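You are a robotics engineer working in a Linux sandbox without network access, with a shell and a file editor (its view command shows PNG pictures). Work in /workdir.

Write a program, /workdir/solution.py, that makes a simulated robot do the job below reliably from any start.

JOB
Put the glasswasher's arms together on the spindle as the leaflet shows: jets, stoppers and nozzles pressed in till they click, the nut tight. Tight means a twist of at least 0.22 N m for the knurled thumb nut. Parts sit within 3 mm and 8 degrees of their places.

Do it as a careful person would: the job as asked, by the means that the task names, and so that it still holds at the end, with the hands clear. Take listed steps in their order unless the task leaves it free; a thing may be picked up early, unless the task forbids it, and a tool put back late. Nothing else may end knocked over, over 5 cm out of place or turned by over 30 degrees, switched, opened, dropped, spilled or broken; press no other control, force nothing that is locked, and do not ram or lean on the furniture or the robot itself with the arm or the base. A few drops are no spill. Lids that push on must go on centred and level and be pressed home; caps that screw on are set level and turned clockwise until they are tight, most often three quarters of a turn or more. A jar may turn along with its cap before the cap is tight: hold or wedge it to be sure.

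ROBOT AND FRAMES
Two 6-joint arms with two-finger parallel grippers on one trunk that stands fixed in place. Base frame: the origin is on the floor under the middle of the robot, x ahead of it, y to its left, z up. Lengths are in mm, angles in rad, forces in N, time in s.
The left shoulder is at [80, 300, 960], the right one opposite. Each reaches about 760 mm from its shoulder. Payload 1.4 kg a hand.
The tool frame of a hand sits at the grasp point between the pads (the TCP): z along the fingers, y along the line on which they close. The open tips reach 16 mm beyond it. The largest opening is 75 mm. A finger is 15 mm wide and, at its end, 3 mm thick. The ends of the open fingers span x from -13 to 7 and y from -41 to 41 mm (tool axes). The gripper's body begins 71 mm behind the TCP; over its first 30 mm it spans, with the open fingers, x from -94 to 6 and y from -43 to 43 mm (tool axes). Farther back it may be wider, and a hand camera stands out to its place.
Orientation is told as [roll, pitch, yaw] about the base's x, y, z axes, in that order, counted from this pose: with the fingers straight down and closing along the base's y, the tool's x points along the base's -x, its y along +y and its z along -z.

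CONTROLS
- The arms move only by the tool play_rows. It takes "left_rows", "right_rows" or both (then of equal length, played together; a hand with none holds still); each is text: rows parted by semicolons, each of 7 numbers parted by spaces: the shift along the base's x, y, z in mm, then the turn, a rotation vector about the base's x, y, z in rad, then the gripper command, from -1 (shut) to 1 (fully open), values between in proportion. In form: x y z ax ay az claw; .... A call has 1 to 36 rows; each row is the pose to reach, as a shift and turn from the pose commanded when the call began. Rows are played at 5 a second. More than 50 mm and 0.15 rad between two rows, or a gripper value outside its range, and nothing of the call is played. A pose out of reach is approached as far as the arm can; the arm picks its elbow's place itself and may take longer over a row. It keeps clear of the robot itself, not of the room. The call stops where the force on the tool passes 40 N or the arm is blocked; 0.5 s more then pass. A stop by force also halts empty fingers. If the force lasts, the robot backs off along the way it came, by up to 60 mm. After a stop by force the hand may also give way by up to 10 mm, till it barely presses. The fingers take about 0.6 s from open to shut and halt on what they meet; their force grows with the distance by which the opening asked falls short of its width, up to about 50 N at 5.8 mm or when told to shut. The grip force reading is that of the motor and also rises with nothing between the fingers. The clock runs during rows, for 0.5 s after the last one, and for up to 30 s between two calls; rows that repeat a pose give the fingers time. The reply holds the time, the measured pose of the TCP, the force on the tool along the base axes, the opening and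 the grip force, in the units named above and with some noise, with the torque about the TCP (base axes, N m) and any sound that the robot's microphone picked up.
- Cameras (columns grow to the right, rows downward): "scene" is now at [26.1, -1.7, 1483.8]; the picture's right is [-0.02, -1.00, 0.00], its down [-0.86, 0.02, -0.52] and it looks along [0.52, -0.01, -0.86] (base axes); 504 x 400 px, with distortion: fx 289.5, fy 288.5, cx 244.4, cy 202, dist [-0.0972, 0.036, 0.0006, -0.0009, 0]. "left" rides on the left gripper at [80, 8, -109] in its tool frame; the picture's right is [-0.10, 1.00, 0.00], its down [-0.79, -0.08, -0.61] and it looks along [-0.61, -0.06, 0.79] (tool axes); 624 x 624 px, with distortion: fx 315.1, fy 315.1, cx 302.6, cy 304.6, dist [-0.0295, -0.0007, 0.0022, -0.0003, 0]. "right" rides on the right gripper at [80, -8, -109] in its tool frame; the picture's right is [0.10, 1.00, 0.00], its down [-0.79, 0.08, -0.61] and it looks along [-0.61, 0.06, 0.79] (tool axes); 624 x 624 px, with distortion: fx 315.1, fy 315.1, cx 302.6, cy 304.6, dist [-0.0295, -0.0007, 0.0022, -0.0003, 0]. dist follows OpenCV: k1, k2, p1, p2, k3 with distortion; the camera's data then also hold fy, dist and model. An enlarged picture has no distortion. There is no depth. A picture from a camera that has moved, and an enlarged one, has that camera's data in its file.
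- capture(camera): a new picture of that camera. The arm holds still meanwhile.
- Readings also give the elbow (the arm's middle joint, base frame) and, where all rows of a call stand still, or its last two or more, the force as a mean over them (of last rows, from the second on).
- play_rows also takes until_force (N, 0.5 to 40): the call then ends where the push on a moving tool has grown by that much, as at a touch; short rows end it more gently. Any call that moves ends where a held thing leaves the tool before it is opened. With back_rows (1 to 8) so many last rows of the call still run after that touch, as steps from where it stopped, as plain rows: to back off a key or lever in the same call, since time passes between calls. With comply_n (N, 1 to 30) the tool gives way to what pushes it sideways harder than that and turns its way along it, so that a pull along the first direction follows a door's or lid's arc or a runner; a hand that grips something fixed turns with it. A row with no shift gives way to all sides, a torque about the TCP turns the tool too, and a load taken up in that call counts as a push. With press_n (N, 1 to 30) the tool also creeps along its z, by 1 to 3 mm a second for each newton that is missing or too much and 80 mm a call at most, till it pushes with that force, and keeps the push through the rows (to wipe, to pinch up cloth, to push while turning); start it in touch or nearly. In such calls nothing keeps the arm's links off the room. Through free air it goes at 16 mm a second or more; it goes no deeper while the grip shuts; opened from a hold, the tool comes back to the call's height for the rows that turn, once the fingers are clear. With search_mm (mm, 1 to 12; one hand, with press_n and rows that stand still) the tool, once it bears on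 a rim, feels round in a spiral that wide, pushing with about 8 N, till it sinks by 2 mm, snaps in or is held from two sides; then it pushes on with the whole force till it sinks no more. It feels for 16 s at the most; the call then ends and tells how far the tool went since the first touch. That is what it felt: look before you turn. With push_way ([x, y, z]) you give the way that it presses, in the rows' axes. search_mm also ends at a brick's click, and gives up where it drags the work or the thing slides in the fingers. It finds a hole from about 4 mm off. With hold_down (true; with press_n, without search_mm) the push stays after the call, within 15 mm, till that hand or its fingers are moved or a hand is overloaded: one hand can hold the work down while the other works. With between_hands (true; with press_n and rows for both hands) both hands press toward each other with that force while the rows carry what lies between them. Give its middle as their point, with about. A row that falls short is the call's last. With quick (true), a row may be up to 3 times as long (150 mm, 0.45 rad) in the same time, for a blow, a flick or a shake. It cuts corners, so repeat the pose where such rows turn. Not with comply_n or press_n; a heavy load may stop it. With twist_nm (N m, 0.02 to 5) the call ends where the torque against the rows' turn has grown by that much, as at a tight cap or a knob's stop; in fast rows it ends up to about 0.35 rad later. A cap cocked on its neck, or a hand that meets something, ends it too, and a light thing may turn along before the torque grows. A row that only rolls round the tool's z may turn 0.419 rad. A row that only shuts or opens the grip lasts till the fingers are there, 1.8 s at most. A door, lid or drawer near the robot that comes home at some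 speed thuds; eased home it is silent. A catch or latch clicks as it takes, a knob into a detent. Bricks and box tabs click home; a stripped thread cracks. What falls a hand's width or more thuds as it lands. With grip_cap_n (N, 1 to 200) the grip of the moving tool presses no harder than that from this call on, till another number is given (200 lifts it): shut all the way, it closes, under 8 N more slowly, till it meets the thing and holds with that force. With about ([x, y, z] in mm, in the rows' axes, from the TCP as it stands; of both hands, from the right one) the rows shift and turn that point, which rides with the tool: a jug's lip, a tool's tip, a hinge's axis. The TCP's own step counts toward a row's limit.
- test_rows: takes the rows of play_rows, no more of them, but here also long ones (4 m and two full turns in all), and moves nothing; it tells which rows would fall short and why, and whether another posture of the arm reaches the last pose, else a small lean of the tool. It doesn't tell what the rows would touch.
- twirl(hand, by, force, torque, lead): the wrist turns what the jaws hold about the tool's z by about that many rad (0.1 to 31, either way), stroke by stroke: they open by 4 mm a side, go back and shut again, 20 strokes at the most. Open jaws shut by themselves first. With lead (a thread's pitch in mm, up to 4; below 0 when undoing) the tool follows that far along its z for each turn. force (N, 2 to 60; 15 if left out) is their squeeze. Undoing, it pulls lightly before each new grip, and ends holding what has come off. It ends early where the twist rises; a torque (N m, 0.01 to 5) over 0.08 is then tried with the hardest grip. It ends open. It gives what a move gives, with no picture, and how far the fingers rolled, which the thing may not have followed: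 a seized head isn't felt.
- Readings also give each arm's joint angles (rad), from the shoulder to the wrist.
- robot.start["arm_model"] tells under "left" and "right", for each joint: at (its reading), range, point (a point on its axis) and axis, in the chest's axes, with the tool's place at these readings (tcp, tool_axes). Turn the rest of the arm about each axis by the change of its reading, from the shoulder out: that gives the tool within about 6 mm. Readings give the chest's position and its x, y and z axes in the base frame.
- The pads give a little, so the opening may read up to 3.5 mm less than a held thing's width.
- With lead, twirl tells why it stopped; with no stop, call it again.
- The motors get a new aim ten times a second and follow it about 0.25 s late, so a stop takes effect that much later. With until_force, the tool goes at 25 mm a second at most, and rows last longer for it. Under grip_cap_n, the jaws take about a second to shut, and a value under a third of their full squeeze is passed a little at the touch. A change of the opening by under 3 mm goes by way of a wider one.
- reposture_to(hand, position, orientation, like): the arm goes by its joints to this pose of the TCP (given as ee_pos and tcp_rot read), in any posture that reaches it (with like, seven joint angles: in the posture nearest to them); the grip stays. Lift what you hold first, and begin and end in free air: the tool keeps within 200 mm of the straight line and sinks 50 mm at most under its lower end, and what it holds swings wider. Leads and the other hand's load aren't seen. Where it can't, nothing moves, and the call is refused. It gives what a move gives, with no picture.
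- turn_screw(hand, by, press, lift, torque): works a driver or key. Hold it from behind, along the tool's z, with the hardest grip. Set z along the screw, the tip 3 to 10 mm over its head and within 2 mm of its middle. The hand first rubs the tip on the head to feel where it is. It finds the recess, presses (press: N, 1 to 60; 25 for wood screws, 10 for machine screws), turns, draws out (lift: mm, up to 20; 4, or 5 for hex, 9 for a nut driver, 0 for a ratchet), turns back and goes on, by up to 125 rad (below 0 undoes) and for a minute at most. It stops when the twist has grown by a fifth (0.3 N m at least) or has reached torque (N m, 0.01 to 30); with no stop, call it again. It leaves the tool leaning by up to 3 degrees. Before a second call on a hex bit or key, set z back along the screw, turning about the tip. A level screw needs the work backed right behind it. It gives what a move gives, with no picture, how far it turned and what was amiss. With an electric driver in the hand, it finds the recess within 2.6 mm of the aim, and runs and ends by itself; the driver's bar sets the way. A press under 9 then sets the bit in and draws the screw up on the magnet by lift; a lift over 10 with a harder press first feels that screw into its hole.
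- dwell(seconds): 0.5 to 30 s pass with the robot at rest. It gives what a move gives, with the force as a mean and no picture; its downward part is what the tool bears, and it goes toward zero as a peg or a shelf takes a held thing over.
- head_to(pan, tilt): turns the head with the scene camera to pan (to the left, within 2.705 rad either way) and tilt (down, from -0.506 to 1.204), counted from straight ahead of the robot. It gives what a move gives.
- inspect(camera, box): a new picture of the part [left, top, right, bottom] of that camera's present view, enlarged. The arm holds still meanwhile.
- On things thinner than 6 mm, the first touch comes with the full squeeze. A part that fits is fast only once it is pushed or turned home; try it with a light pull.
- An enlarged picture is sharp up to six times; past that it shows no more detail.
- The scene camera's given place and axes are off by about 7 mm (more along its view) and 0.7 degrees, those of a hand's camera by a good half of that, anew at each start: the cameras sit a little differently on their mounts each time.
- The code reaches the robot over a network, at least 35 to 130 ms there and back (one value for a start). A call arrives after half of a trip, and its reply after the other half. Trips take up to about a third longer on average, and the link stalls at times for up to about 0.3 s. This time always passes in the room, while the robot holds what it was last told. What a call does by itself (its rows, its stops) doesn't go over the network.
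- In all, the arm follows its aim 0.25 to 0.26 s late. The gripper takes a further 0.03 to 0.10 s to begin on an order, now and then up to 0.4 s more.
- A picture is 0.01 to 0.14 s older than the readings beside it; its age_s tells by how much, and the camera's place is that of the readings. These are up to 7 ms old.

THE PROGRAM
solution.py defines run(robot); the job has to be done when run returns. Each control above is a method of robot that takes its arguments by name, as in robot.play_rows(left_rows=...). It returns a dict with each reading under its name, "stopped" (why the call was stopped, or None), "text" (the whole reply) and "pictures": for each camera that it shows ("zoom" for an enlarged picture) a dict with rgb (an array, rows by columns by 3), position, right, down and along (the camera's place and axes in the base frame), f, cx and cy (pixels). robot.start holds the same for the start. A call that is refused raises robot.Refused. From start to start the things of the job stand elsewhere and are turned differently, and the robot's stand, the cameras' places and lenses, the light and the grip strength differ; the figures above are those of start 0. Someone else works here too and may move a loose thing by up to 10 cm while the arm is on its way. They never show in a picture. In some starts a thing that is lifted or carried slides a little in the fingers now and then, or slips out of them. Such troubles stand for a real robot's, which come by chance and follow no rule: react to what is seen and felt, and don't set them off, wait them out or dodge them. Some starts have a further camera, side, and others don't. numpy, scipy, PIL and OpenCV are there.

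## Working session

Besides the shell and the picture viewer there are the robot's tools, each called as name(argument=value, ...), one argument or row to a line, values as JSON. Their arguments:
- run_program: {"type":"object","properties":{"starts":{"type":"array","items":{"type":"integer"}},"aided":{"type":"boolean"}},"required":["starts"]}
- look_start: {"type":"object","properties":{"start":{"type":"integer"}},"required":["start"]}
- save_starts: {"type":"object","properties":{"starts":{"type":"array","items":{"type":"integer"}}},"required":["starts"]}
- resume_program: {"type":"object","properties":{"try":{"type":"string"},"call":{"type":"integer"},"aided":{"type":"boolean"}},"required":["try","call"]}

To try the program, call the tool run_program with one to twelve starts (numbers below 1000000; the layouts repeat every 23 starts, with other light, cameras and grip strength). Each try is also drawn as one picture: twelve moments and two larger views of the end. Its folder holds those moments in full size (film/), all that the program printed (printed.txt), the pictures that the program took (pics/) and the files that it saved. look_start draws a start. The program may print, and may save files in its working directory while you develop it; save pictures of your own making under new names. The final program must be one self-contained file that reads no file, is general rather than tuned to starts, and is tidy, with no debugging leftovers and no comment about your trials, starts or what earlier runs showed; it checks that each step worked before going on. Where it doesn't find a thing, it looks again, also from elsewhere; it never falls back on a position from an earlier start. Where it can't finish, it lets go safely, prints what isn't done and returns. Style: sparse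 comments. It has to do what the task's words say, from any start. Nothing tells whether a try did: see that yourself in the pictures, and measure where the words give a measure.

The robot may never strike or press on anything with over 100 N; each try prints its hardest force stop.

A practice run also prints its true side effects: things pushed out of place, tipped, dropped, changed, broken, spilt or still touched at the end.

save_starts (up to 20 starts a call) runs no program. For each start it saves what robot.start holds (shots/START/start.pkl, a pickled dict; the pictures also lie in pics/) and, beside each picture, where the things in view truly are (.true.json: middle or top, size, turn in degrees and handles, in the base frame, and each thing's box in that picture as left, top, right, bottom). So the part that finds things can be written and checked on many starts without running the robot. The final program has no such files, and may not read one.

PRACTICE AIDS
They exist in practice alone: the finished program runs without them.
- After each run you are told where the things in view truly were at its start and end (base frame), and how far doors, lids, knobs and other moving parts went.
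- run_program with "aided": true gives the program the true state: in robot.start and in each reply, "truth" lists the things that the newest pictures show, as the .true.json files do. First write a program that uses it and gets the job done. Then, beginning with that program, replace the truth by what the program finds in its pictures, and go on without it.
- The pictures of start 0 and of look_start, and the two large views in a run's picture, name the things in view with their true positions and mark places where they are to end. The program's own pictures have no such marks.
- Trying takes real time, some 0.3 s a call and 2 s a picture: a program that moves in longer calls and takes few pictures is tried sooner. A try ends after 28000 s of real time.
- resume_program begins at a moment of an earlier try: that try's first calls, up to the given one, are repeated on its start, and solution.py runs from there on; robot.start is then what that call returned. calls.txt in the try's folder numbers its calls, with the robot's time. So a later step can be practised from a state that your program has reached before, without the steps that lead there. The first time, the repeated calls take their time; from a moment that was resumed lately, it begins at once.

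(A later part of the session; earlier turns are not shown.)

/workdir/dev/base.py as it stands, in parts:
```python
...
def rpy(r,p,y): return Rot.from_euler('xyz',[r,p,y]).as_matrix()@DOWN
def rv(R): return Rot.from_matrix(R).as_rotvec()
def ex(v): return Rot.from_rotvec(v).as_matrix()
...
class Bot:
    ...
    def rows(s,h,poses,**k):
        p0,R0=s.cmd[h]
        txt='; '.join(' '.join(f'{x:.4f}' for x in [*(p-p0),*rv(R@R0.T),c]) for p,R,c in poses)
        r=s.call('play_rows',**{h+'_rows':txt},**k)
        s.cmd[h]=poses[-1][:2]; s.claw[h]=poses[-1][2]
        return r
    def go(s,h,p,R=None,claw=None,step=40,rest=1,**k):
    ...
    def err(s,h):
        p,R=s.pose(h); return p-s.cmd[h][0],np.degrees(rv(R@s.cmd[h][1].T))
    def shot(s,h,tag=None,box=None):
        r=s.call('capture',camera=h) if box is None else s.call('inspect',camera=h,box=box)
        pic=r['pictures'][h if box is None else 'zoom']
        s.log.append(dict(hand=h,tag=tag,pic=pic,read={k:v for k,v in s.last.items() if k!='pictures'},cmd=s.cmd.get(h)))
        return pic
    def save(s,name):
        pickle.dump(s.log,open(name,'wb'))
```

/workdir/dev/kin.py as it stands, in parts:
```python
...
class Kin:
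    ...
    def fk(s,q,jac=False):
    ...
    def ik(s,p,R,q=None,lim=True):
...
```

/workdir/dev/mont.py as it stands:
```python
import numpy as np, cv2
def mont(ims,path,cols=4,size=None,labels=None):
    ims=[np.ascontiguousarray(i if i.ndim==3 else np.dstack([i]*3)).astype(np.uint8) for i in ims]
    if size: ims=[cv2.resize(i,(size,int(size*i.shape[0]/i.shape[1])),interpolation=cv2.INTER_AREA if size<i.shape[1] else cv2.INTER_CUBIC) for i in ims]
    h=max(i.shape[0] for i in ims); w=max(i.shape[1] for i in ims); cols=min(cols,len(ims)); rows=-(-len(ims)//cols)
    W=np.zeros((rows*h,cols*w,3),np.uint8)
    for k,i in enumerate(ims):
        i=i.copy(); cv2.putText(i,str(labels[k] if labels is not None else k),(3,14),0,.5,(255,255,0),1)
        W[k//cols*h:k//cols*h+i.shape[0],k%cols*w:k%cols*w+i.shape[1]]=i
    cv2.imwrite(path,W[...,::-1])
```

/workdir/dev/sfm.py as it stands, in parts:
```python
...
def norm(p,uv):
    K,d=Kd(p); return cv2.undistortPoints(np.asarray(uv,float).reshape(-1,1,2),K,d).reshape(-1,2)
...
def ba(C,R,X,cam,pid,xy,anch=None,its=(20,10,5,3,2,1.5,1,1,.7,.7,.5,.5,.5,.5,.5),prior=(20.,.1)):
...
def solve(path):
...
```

View /tmp/a.png

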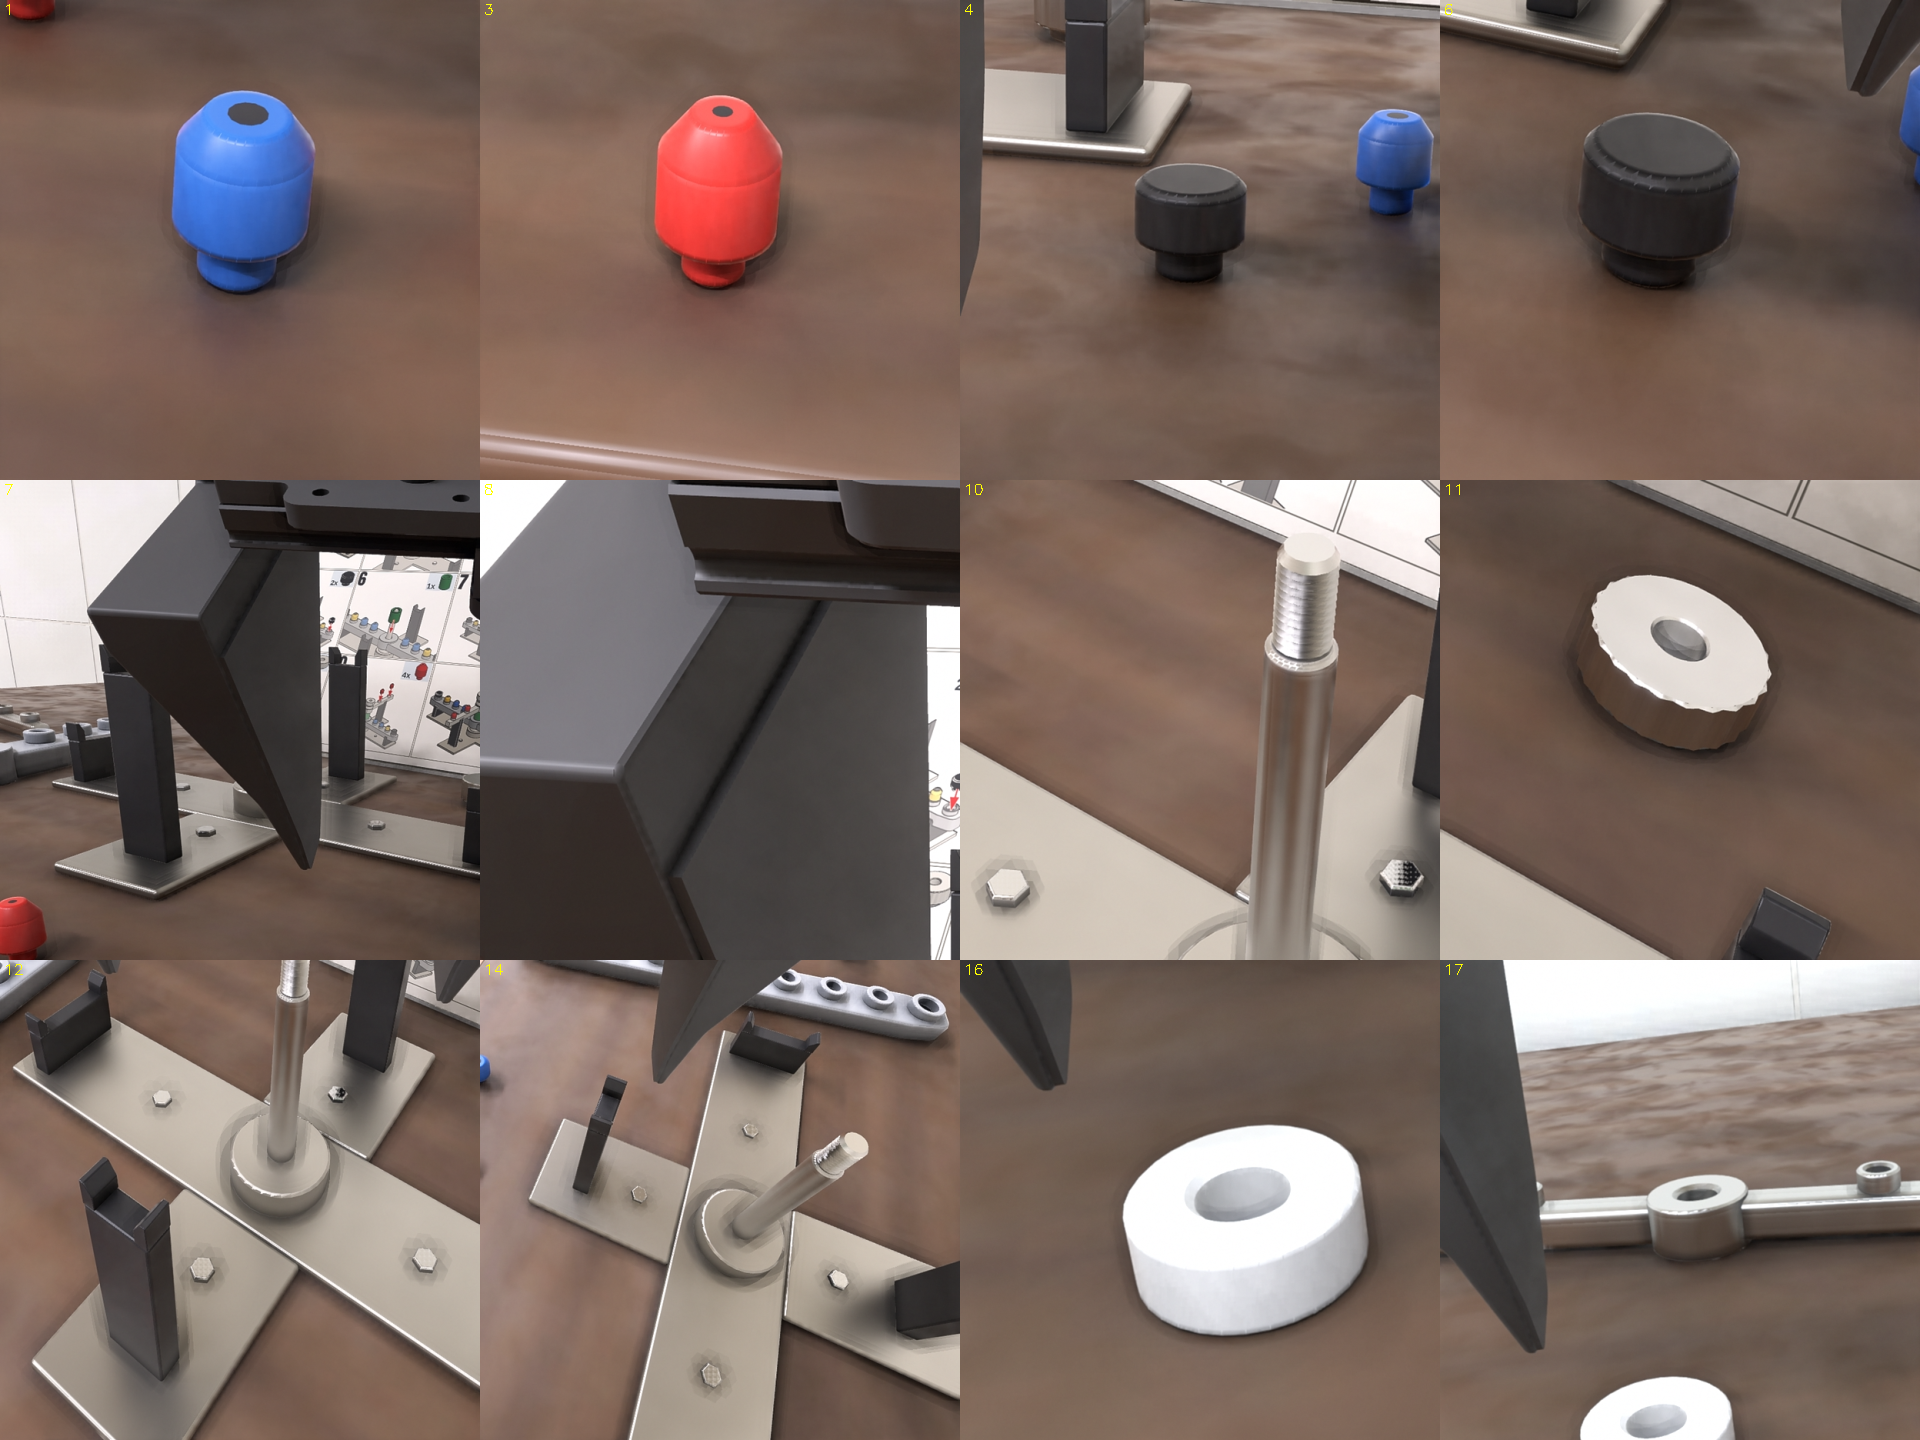

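View /tmp/b.png

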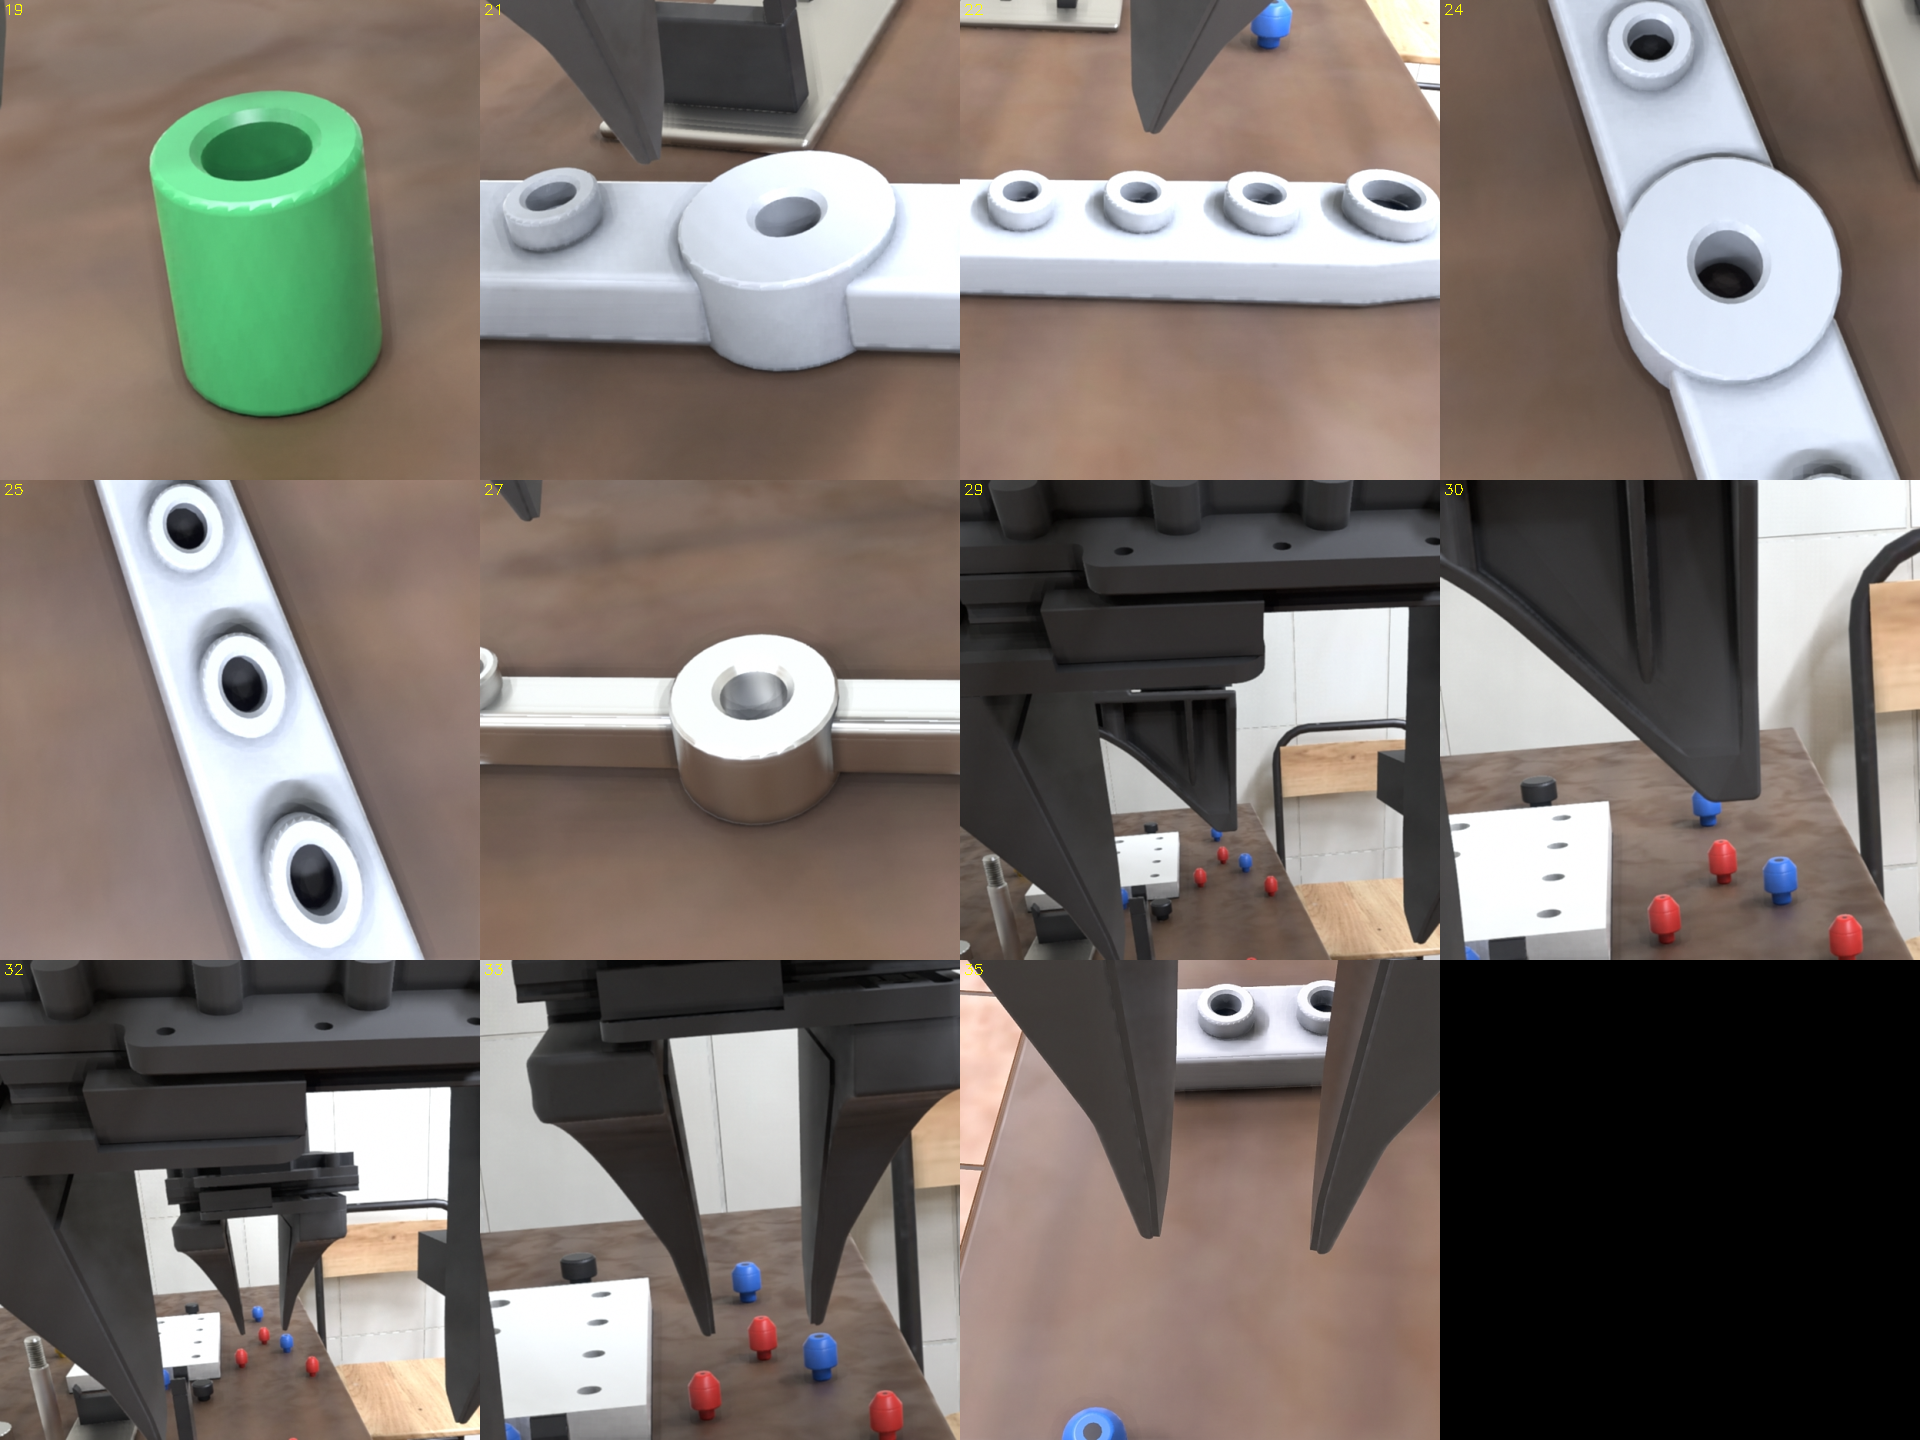

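```bash
cd /workdir
cat > /tmp/t.py <<'EOF'
import sys; sys.path.insert(0,'/workdir/dev')
from kin import *; import pickle
np.set_printoptions(precision=2,suppress=True,linewidth=170)
d=pickle.load(open('/workdir/shots/0/start.pkl','rb'))
k=Kin(d['arm_model']['left'])
S=[(330,330,990,0,0),(330,500,970,25,0),(440,540,940,75,-15),(500,480,950,10,-22),(500,330,950,-5,-22),(470,400,880,-75,-30),(380,300,900,-100,10),(450,230,930,65,-5),(500,170,950,-25,-25),(480,80,930,-70,-30),(400,60,930,15,-20),(330,110,980,-20,5)]
for x,y,z,yaw,pitch in S:
    q,e=k.ik(np.array([x,y,z]),ex([0,0,np.radians(yaw)])@rpy(0,np.radians(pitch),0)); print(q,round(e,1),np.minimum(q-k.rng[:,0],k.rng[:,1]-q).min())
EOF
python3 /tmp/t.py
```

```text
[-0.1   0.17  1.61  1.37  1.57 -0.1 ] 0.0 0.16597860196528846
[-0.61  0.42  1.36  1.37  1.57 -0.18] 0.0 0.1693928524724866
[-0.56  0.67  1.08  1.2   1.75  0.73] 0.0 0.33179330775823823
[-0.4   0.63  1.12  1.02  1.49 -0.21] 0.0 0.5159037897172103
[-0.08  0.47  1.36  0.93  1.51 -0.15] 0.0 0.6067532953612885
[-0.35  0.65  1.36  1.18  1.05 -1.67] 0.0 0.35710625455725165
[ 0.23  0.23  1.94  0.99  1.75 -1.52] 0.0 0.5423782503463821
[0.11 0.52 1.36 1.24 1.65 1.24] 0.0 0.296169399687072
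[ 0.28  0.5   1.34  0.88  1.5  -0.14] 0.0 0.6589517081354702
[ 0.41  0.57  1.31  0.88  1.2  -0.74] 0.0 0.6531494093181542
[0.64 0.47 1.43 1.02 1.84 0.88] 0.0 0.5141923714676357
[0.57 0.48 1.25 1.5  1.55 0.22] 0.0 0.03557777502139747
```

```bash
cd /workdir; cat > solution.py <<'EOF'
import sys; sys.path.insert(0,'/workdir/dev')
from base import *
from kin import Kin,J
S=[(330,330,990,0,0),(330,500,970,25,0),(440,540,940,75,-15),(500,480,950,10,-22),(500,330,950,-5,-22),(470,400,900,-75,-30),(380,300,910,-100,10),(450,230,930,65,-5),(500,170,950,-25,-25),(480,80,930,-70,-30),(400,60,930,15,-20),(330,110,960,-20,0)]
def run(robot):
    b=Bot(robot); rng=np.random.default_rng(2); out=open('out.txt','w')
    K={h:Kin(robot.start['arm_model'][h]) for h in('left','right')}; Q={h:K[h].at.copy() for h in K}
    def goq(h,q):
        k=K[h]; n=2
        while True:
            P=[k.fk(Q[h]+(q-Q[h])*t) for t in np.linspace(0,1,n)]
            if max(max(np.linalg.norm(a[0]-c[0])/45,np.linalg.norm(rv(a[1]@c[1].T))/.14) for a,c in zip(P,P[1:]))<1: break
            n+=1
        r=b.rows(h,[(p,R,1.) for p,R in P[1:]+P[-1:]]); Q[h]=q
        print(h,*b.err(h),r['stopped'],[x for x in r if 'reach' in x],file=out)
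    for h,sg in(('right',-1),('left',1)):
        k=K[h]; o='left' if h=='right' else 'right'
        goq(o,K[o].ik(np.array([250,-sg*480,1000]),rpy(0,0,0))[0])
        for x,y,z,yaw,pitch in S:
            goq(h,k.ik(np.array([x,sg*y,z]),ex([0,0,sg*np.radians(yaw)])@rpy(0,np.radians(pitch),0))[0]); b.shot(h,'survey')
        n=0
        while n<16:
            p=np.array([rng.uniform(330,620),sg*rng.uniform(-30,520),rng.uniform(815,930)])
            if p[2]<910 and (abs(p[1])<330 or b.cmd[h][0][2]>900 and abs(b.cmd[h][0][1])<330): continue
            if b.cmd[h][0][2]<910 and abs(p[1])<330: continue
            if sg<0 and p[2]<900 and p[1]>-420: continue
            if np.linalg.norm(p-b.cmd[h][0])>250: continue
            az=np.arctan2(p[1]-sg*300,p[0]-60)
            R=ex([0,0,az+rng.uniform(-1.5,1.5)])@rpy(0,rng.uniform(-.6,.1),0)
            q2,e=k.ik(p,R,Q[h])
            if e>.1 or (np.minimum(q2-k.rng[:,0],k.rng[:,1]-q2)<.08).any() or q2[2]<.5 or abs(q2-Q[h]).max()>1.7: continue
            n+=1; goq(h,q2); b.shot(h,'test')
        b.go(h,b.cmd[h][0]+[-40,0,30]); b.go(h,[300,sg*300,1000],rpy(0,-.1,0)); Q[h]=k.ik(*b.cmd[h])[0]
    b.save('log.pkl')
EOF
```

```text
(no output)
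```

run_program(
  starts=[5,9,13,15,18],
  aided=true,
)

```text
start 5: the program ran to its end; ended at 147 s after 118 calls; force stops 0; side effects: none; picture: runs/010_start5/film.png
truly, at the start (base frame, mm): plastic wash arm middle [589.0, 39.0, 753.0], turned -166.0 degrees; spacer sleeve middle [642.0, 196.0, 755.0], turned 6.0 degrees; steel rinse arm middle [441.0, 142.0, 751.0], turned 179.0 degrees; bearing bush middle [377.0, 229.0, 746.0], turned -87.0 degrees; bearing bush middle [412.0, 289.0, 746.0], turned 91.0 degrees; knurled thumb nut middle [644.0, -308.0, 749.0], turned 69.0 degrees; yellow wash jet middle [600.0, -525.0, 751.0], turned -90.0 degrees; blue wash jet middle [369.0, -144.0, 751.0], turned -50.0 degrees; blue wash jet middle [479.0, -241.0, 753.0], turned 135.0 degrees; blue wash jet middle [541.0, -672.0, 751.0], turned -51.0 degrees; blue wash jet middle [603.0, -576.0, 751.0], turned -6.0 degrees; yellow wash jet middle [282.0, -316.0, 751.0], turned 115.0 degrees; end stopper middle [553.0, -282.0, 749.0], turned 163.0 degrees; end stopper middle [431.0, -279.0, 749.0], turned -60.0 degrees; red rinse nozzle middle [599.0, -441.0, 751.0], turned -180.0 degrees; red rinse nozzle middle [420.0, -675.0, 751.0], turned -124.0 degrees
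truly, at the end (base frame, mm): plastic wash arm middle [589.0, 39.0, 753.0], turned -166.0 degrees; spacer sleeve middle [642.0, 196.0, 755.0], turned 6.0 degrees; steel rinse arm middle [441.0, 142.0, 751.0], turned 179.0 degrees; bearing bush middle [377.0, 229.0, 746.0], turned -87.0 degrees; bearing bush middle [412.0, 289.0, 746.0], turned 91.0 degrees; knurled thumb nut middle [644.0, -308.0, 749.0], turned 69.0 degrees; yellow wash jet middle [600.0, -525.0, 751.0], turned -90.0 degrees; blue wash jet middle [369.0, -144.0, 751.0], turned -50.0 degrees; blue wash jet middle [479.0, -241.0, 753.0], turned 135.0 degrees; blue wash jet middle [541.0, -672.0, 751.0], turned -51.0 degrees; blue wash jet middle [603.0, -576.0, 751.0], turned -6.0 degrees; yellow wash jet middle [282.0, -316.0, 751.0], turned 115.0 degrees; end stopper middle [553.0, -282.0, 749.0], turned 163.0 degrees; end stopper middle [431.0, -279.0, 749.0], turned -60.0 degrees; red rinse nozzle middle [599.0, -441.0, 751.0], turned -180.0 degrees; red rinse nozzle middle [420.0, -675.0, 751.0], turned -124.0 degrees

start 9: the program ran to its end; ended at 151 s after 118 calls; force stops 0; side effects: none; picture: runs/010_start9/film.png
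truly, at the start (base frame, mm): plastic wash arm middle [562.0, 79.0, 753.0], turned 5.0 degrees; spacer sleeve middle [479.0, 161.0, 755.0], turned -154.0 degrees; steel rinse arm middle [493.0, 263.0, 751.0], turned 159.0 degrees; bearing bush middle [371.0, -15.0, 746.0], turned 73.0 degrees; bearing bush middle [468.0, -61.0, 746.0], turned -110.0 degrees; knurled thumb nut middle [378.0, -107.0, 749.0], turned -71.0 degrees; yellow wash jet middle [547.0, -267.0, 756.0], turned -9.0 degrees; blue wash jet middle [650.0, -157.0, 756.0], turned -41.0 degrees; blue wash jet middle [451.0, -195.0, 751.0], turned 76.0 degrees; blue wash jet middle [494.0, -619.0, 751.0], turned 28.0 degrees; blue wash jet middle [644.0, -518.0, 751.0], turned -146.0 degrees; yellow wash jet middle [418.0, -559.0, 751.0], turned -43.0 degrees; end stopper middle [378.0, -393.0, 749.0], turned -133.0 degrees; end stopper middle [387.0, -466.0, 749.0], turned 101.0 degrees; red rinse nozzle middle [392.0, -522.0, 751.0], turned 17.0 degrees; red rinse nozzle middle [542.0, -227.0, 756.0], turned 21.0 degrees
truly, at the end (base frame, mm): plastic wash arm middle [562.0, 79.0, 753.0], turned 5.0 degrees; spacer sleeve middle [479.0, 161.0, 755.0], turned -154.0 degrees; steel rinse arm middle [493.0, 263.0, 751.0], turned 159.0 degrees; bearing bush middle [371.0, -15.0, 746.0], turned 73.0 degrees; bearing bush middle [468.0, -61.0, 746.0], turned -110.0 degrees; knurled thumb nut middle [378.0, -107.0, 749.0], turned -71.0 degrees; yellow wash jet middle [547.0, -267.0, 756.0], turned -9.0 degrees; blue wash jet middle [650.0, -157.0, 756.0], turned -41.0 degrees; blue wash jet middle [451.0, -195.0, 751.0], turned 76.0 degrees; blue wash jet middle [494.0, -619.0, 751.0], turned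 28.0 degrees; blue wash jet middle [644.0, -518.0, 751.0], turned -146.0 degrees; yellow wash jet middle [418.0, -559.0, 751.0], turned -43.0 degrees; end stopper middle [378.0, -393.0, 749.0], turned -133.0 degrees; end stopper middle [387.0, -466.0, 749.0], turned 101.0 degrees; red rinse nozzle middle [392.0, -522.0, 751.0], turned 17.0 degrees; red rinse nozzle middle [542.0, -227.0, 756.0], turned 21.0 degrees

start 13: the program ran to its end; ended at 151 s after 118 calls; force stops 0; side effects: none; picture: runs/010_start13/film.png
truly, at the start (base frame, mm): plastic wash arm middle [525.0, 155.0, 753.0], turned -165.0 degrees; spacer sleeve middle [422.0, 268.0, 755.0], turned 17.0 degrees; steel rinse arm middle [656.0, 272.0, 751.0], turned -8.0 degrees; bearing bush middle [411.0, 426.0, 746.0], turned 98.0 degrees; bearing bush middle [380.0, 352.0, 746.0], turned -80.0 degrees; knurled thumb nut middle [396.0, -137.0, 749.0], turned 102.0 degrees; yellow wash jet middle [619.0, -117.0, 751.0], turned 108.0 degrees; blue wash jet middle [414.0, -230.0, 751.0], turned 121.0 degrees; blue wash jet middle [462.0, -300.0, 763.0], turned -87.0 degrees; blue wash jet middle [671.0, -284.0, 751.0], turned -106.0 degrees; blue wash jet middle [561.0, -535.0, 751.0], turned 84.0 degrees; yellow wash jet middle [665.0, -79.0, 751.0], turned 178.0 degrees; end stopper middle [560.0, -493.0, 749.0], turned 65.0 degrees; end stopper middle [602.0, -161.0, 749.0], turned -75.0 degrees; red rinse nozzle middle [332.0, -131.0, 751.0], turned -154.0 degrees; red rinse nozzle middle [510.0, -93.0, 751.0], turned 135.0 degrees
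truly, at the end (base frame, mm): plastic wash arm middle [525.0, 155.0, 753.0], turned -165.0 degrees; spacer sleeve middle [422.0, 268.0, 755.0], turned 17.0 degrees; steel rinse arm middle [656.0, 272.0, 751.0], turned -8.0 degrees; bearing bush middle [380.0, 352.0, 746.0], turned -80.0 degrees; knurled thumb nut middle [396.0, -137.0, 749.0], turned 102.0 degrees; blue wash jet middle [414.0, -230.0, 751.0], turned 121.0 degrees; blue wash jet middle [671.0, -284.0, 751.0], turned -106.0 degrees; blue wash jet middle [561.0, -535.0, 751.0], turned 84.0 degrees; end stopper middle [560.0, -493.0, 749.0], turned 65.0 degrees; red rinse nozzle middle [332.0, -131.0, 751.0], turned -154.0 degrees; red rinse nozzle middle [510.0, -93.0, 751.0], turned 135.0 degrees; red rinse nozzle middle [393.0, -510.0, 751.0], turned 151.0 degrees; red rinse nozzle middle [466.0, -151.0, 751.0], turned 24.0 degrees; jet holder middle [554.0, -379.0, 750.0], turned -86.0 degrees

start 15: the program ran to its end; ended at 149 s after 118 calls; force stops 0; side effects: none; picture: runs/010_start15/film.png
truly, at the start (base frame, mm): plastic wash arm middle [527.0, 254.0, 753.0], turned -6.0 degrees; spacer sleeve middle [471.0, 491.0, 755.0], turned -122.0 degrees; steel rinse arm middle [523.0, 358.0, 751.0], turned 0.0 degrees; bearing bush middle [438.0, 116.0, 746.0], turned -148.0 degrees; bearing bush middle [620.0, 417.0, 746.0], turned 81.0 degrees; knurled thumb nut middle [657.0, -40.0, 749.0], turned 51.0 degrees; yellow wash jet middle [529.0, -115.0, 748.0], turned -176.0 degrees; blue wash jet middle [606.0, -76.0, 751.0], turned 130.0 degrees; blue wash jet middle [447.0, -124.0, 751.0], turned -161.0 degrees; blue wash jet middle [519.0, 120.0, 753.0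], turned 19.0 degrees; yellow wash jet middle [383.0, -197.0, 751.0], turned 80.0 degrees; end stopper middle [576.0, -403.0, 749.0], turned -64.0 degrees; end stopper middle [371.0, -308.0, 749.0], turned -27.0 degrees; red rinse nozzle middle [497.0, -102.0, 751.0], turned -110.0 degrees; red rinse nozzle middle [395.0, -128.0, 751.0], turned 158.0 degrees; red rinse nozzle middle [648.0, -193.0, 751.0], turned 165.0 degrees
truly, at the end (base frame, mm): plastic wash arm middle [527.0, 254.0, 753.0], turned -6.0 degrees; spacer sleeve middle [471.0, 491.0, 755.0], turned -122.0 degrees; steel rinse arm middle [523.0, 358.0, 751.0], turned 0.0 degrees; bearing bush middle [438.0, 116.0, 746.0], turned -148.0 degrees; bearing bush middle [620.0, 417.0, 746.0], turned 81.0 degrees; knurled thumb nut middle [657.0, -40.0, 749.0], turned 51.0 degrees; yellow wash jet middle [529.0, -115.0, 748.0], turned -176.0 degrees; blue wash jet middle [606.0, -76.0, 751.0], turned 130.0 degrees; blue wash jet middle [447.0, -124.0, 751.0], turned -161.0 degrees; blue wash jet middle [622.0, -341.0, 751.0], turned -132.0 degrees; yellow wash jet middle [383.0, -197.0, 751.0], turned 80.0 degrees; end stopper middle [576.0, -403.0, 749.0], turned -64.0 degrees; end stopper middle [371.0, -308.0, 749.0], turned -27.0 degrees; red rinse nozzle middle [648.0, 105.0, 751.0], turned 89.0 degrees; red rinse nozzle middle [497.0, -102.0, 751.0], turned -110.0 degrees; red rinse nozzle middle [395.0, -128.0, 751.0], turned 158.0 degrees

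start 18: the program ran to its end; ended at 151 s after 118 calls; force stops 0; side effects: none; picture: runs/010_start18/film.png
truly, at the start (base frame, mm): plastic wash arm middle [383.0, -3.0, 753.0], turned -93.0 degrees; spacer sleeve middle [613.0, 365.0, 755.0], turned 142.0 degrees; steel rinse arm middle [717.0, 218.0, 751.0], turned 177.0 degrees; bearing bush middle [472.0, 153.0, 746.0], turned 151.0 degrees; bearing bush middle [466.0, 452.0, 746.0], turned -45.0 degrees; knurled thumb nut middle [488.0, -246.0, 749.0], turned 148.0 degrees; yellow wash jet middle [503.0, -46.0, 756.0], turned -32.0 degrees; blue wash jet middle [360.0, -218.0, 751.0], turned -17.0 degrees; blue wash jet middle [421.0, -531.0, 751.0], turned 145.0 degrees; blue wash jet middle [607.0, -202.0, 751.0], turned -21.0 degrees; blue wash jet middle [343.0, -345.0, 751.0], turned -84.0 degrees; yellow wash jet middle [688.0, -429.0, 748.0], turned -101.0 degrees; end stopper middle [369.0, -437.0, 749.0], turned 2.0 degrees; end stopper middle [624.0, -163.0, 749.0], turned 143.0 degrees; red rinse nozzle middle [546.0, -168.0, 756.0], turned -37.0 degrees; red rinse nozzle middle [401.0, -232.0, 751.0], turned -49.0 degrees
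truly, at the end (base frame, mm): plastic wash arm middle [383.0, -3.0, 753.0], turned -93.0 degrees; spacer sleeve middle [613.0, 365.0, 755.0], turned 142.0 degrees; steel rinse arm middle [717.0, 218.0, 751.0], turned 177.0 degrees; bearing bush middle [472.0, 153.0, 746.0], turned 151.0 degrees; bearing bush middle [466.0, 452.0, 746.0], turned -45.0 degrees; knurled thumb nut middle [488.0, -246.0, 749.0], turned 148.0 degrees; yellow wash jet middle [503.0, -46.0, 756.0], turned -32.0 degrees; blue wash jet middle [360.0, -218.0, 751.0], turned -17.0 degrees; blue wash jet middle [421.0, -531.0, 751.0], turned 145.0 degrees; blue wash jet middle [343.0, -345.0, 751.0], turned -84.0 degrees; yellow wash jet middle [688.0, -429.0, 748.0], turned -101.0 degrees; end stopper middle [369.0, -437.0, 749.0], turned 2.0 degrees; end stopper middle [624.0, -163.0, 749.0], turned 143.0 degrees; red rinse nozzle middle [401.0, -232.0, 751.0], turned -49.0 degrees; red rinse nozzle middle [480.0, -104.0, 751.0], turned 92.0 degrees; red rinse nozzle middle [599.0, -298.0, 751.0], turned -25.0 degrees
```

```bash
cd /workdir
cat > /tmp/t.py <<'EOF'
import sys,os; sys.path.insert(0,'/workdir/dev')
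from sfm import *
cv2.setNumThreads(1)
for s in sys.argv[1:]:
    L,C,R,X,sd=solve(f'runs/010_start{s}')
    print('==',s,np.median(sd,0)*[1,1,1,57,57,57],(sd[:,:3].max(1)>1.2).sum())
EOF
export OMP_NUM_THREADS=1 OPENBLAS_NUM_THREADS=1; python3 /tmp/t.py 5 9 13 > /tmp/o1 & python3 /tmp/t.py 15 18 >/tmp/o2; wait; grep == /tmp/o1 /tmp/o2; grep -c . /tmp/o1;  python3 - <<'EOF'
import sys; sys.path.insert(0,'/workdir/dev')
from mont import *; import pickle
L=pickle.load(open('runs/010_start15/log.pkl','rb'))
mont([l['pic']['rgb'][:460] for l in L if l['tag']=='survey'],'/tmp/a.png',6,320)
EOF
```

```text
/tmp/o1:== 5 [1.08 1.07 1.19 0.08 0.18 0.07] 32
/tmp/o1:== 9 [0.63 0.45 0.68 0.06 0.13 0.04] 7
/tmp/o1:== 13 [0.53 0.43 0.55 0.06 0.09 0.04] 10
/tmp/o2:== 15 [0.58 0.42 0.63 0.05 0.11 0.04] 10
/tmp/o2:== 18 [0.53 0.42 0.55 0.05 0.1  0.04] 9
33
```

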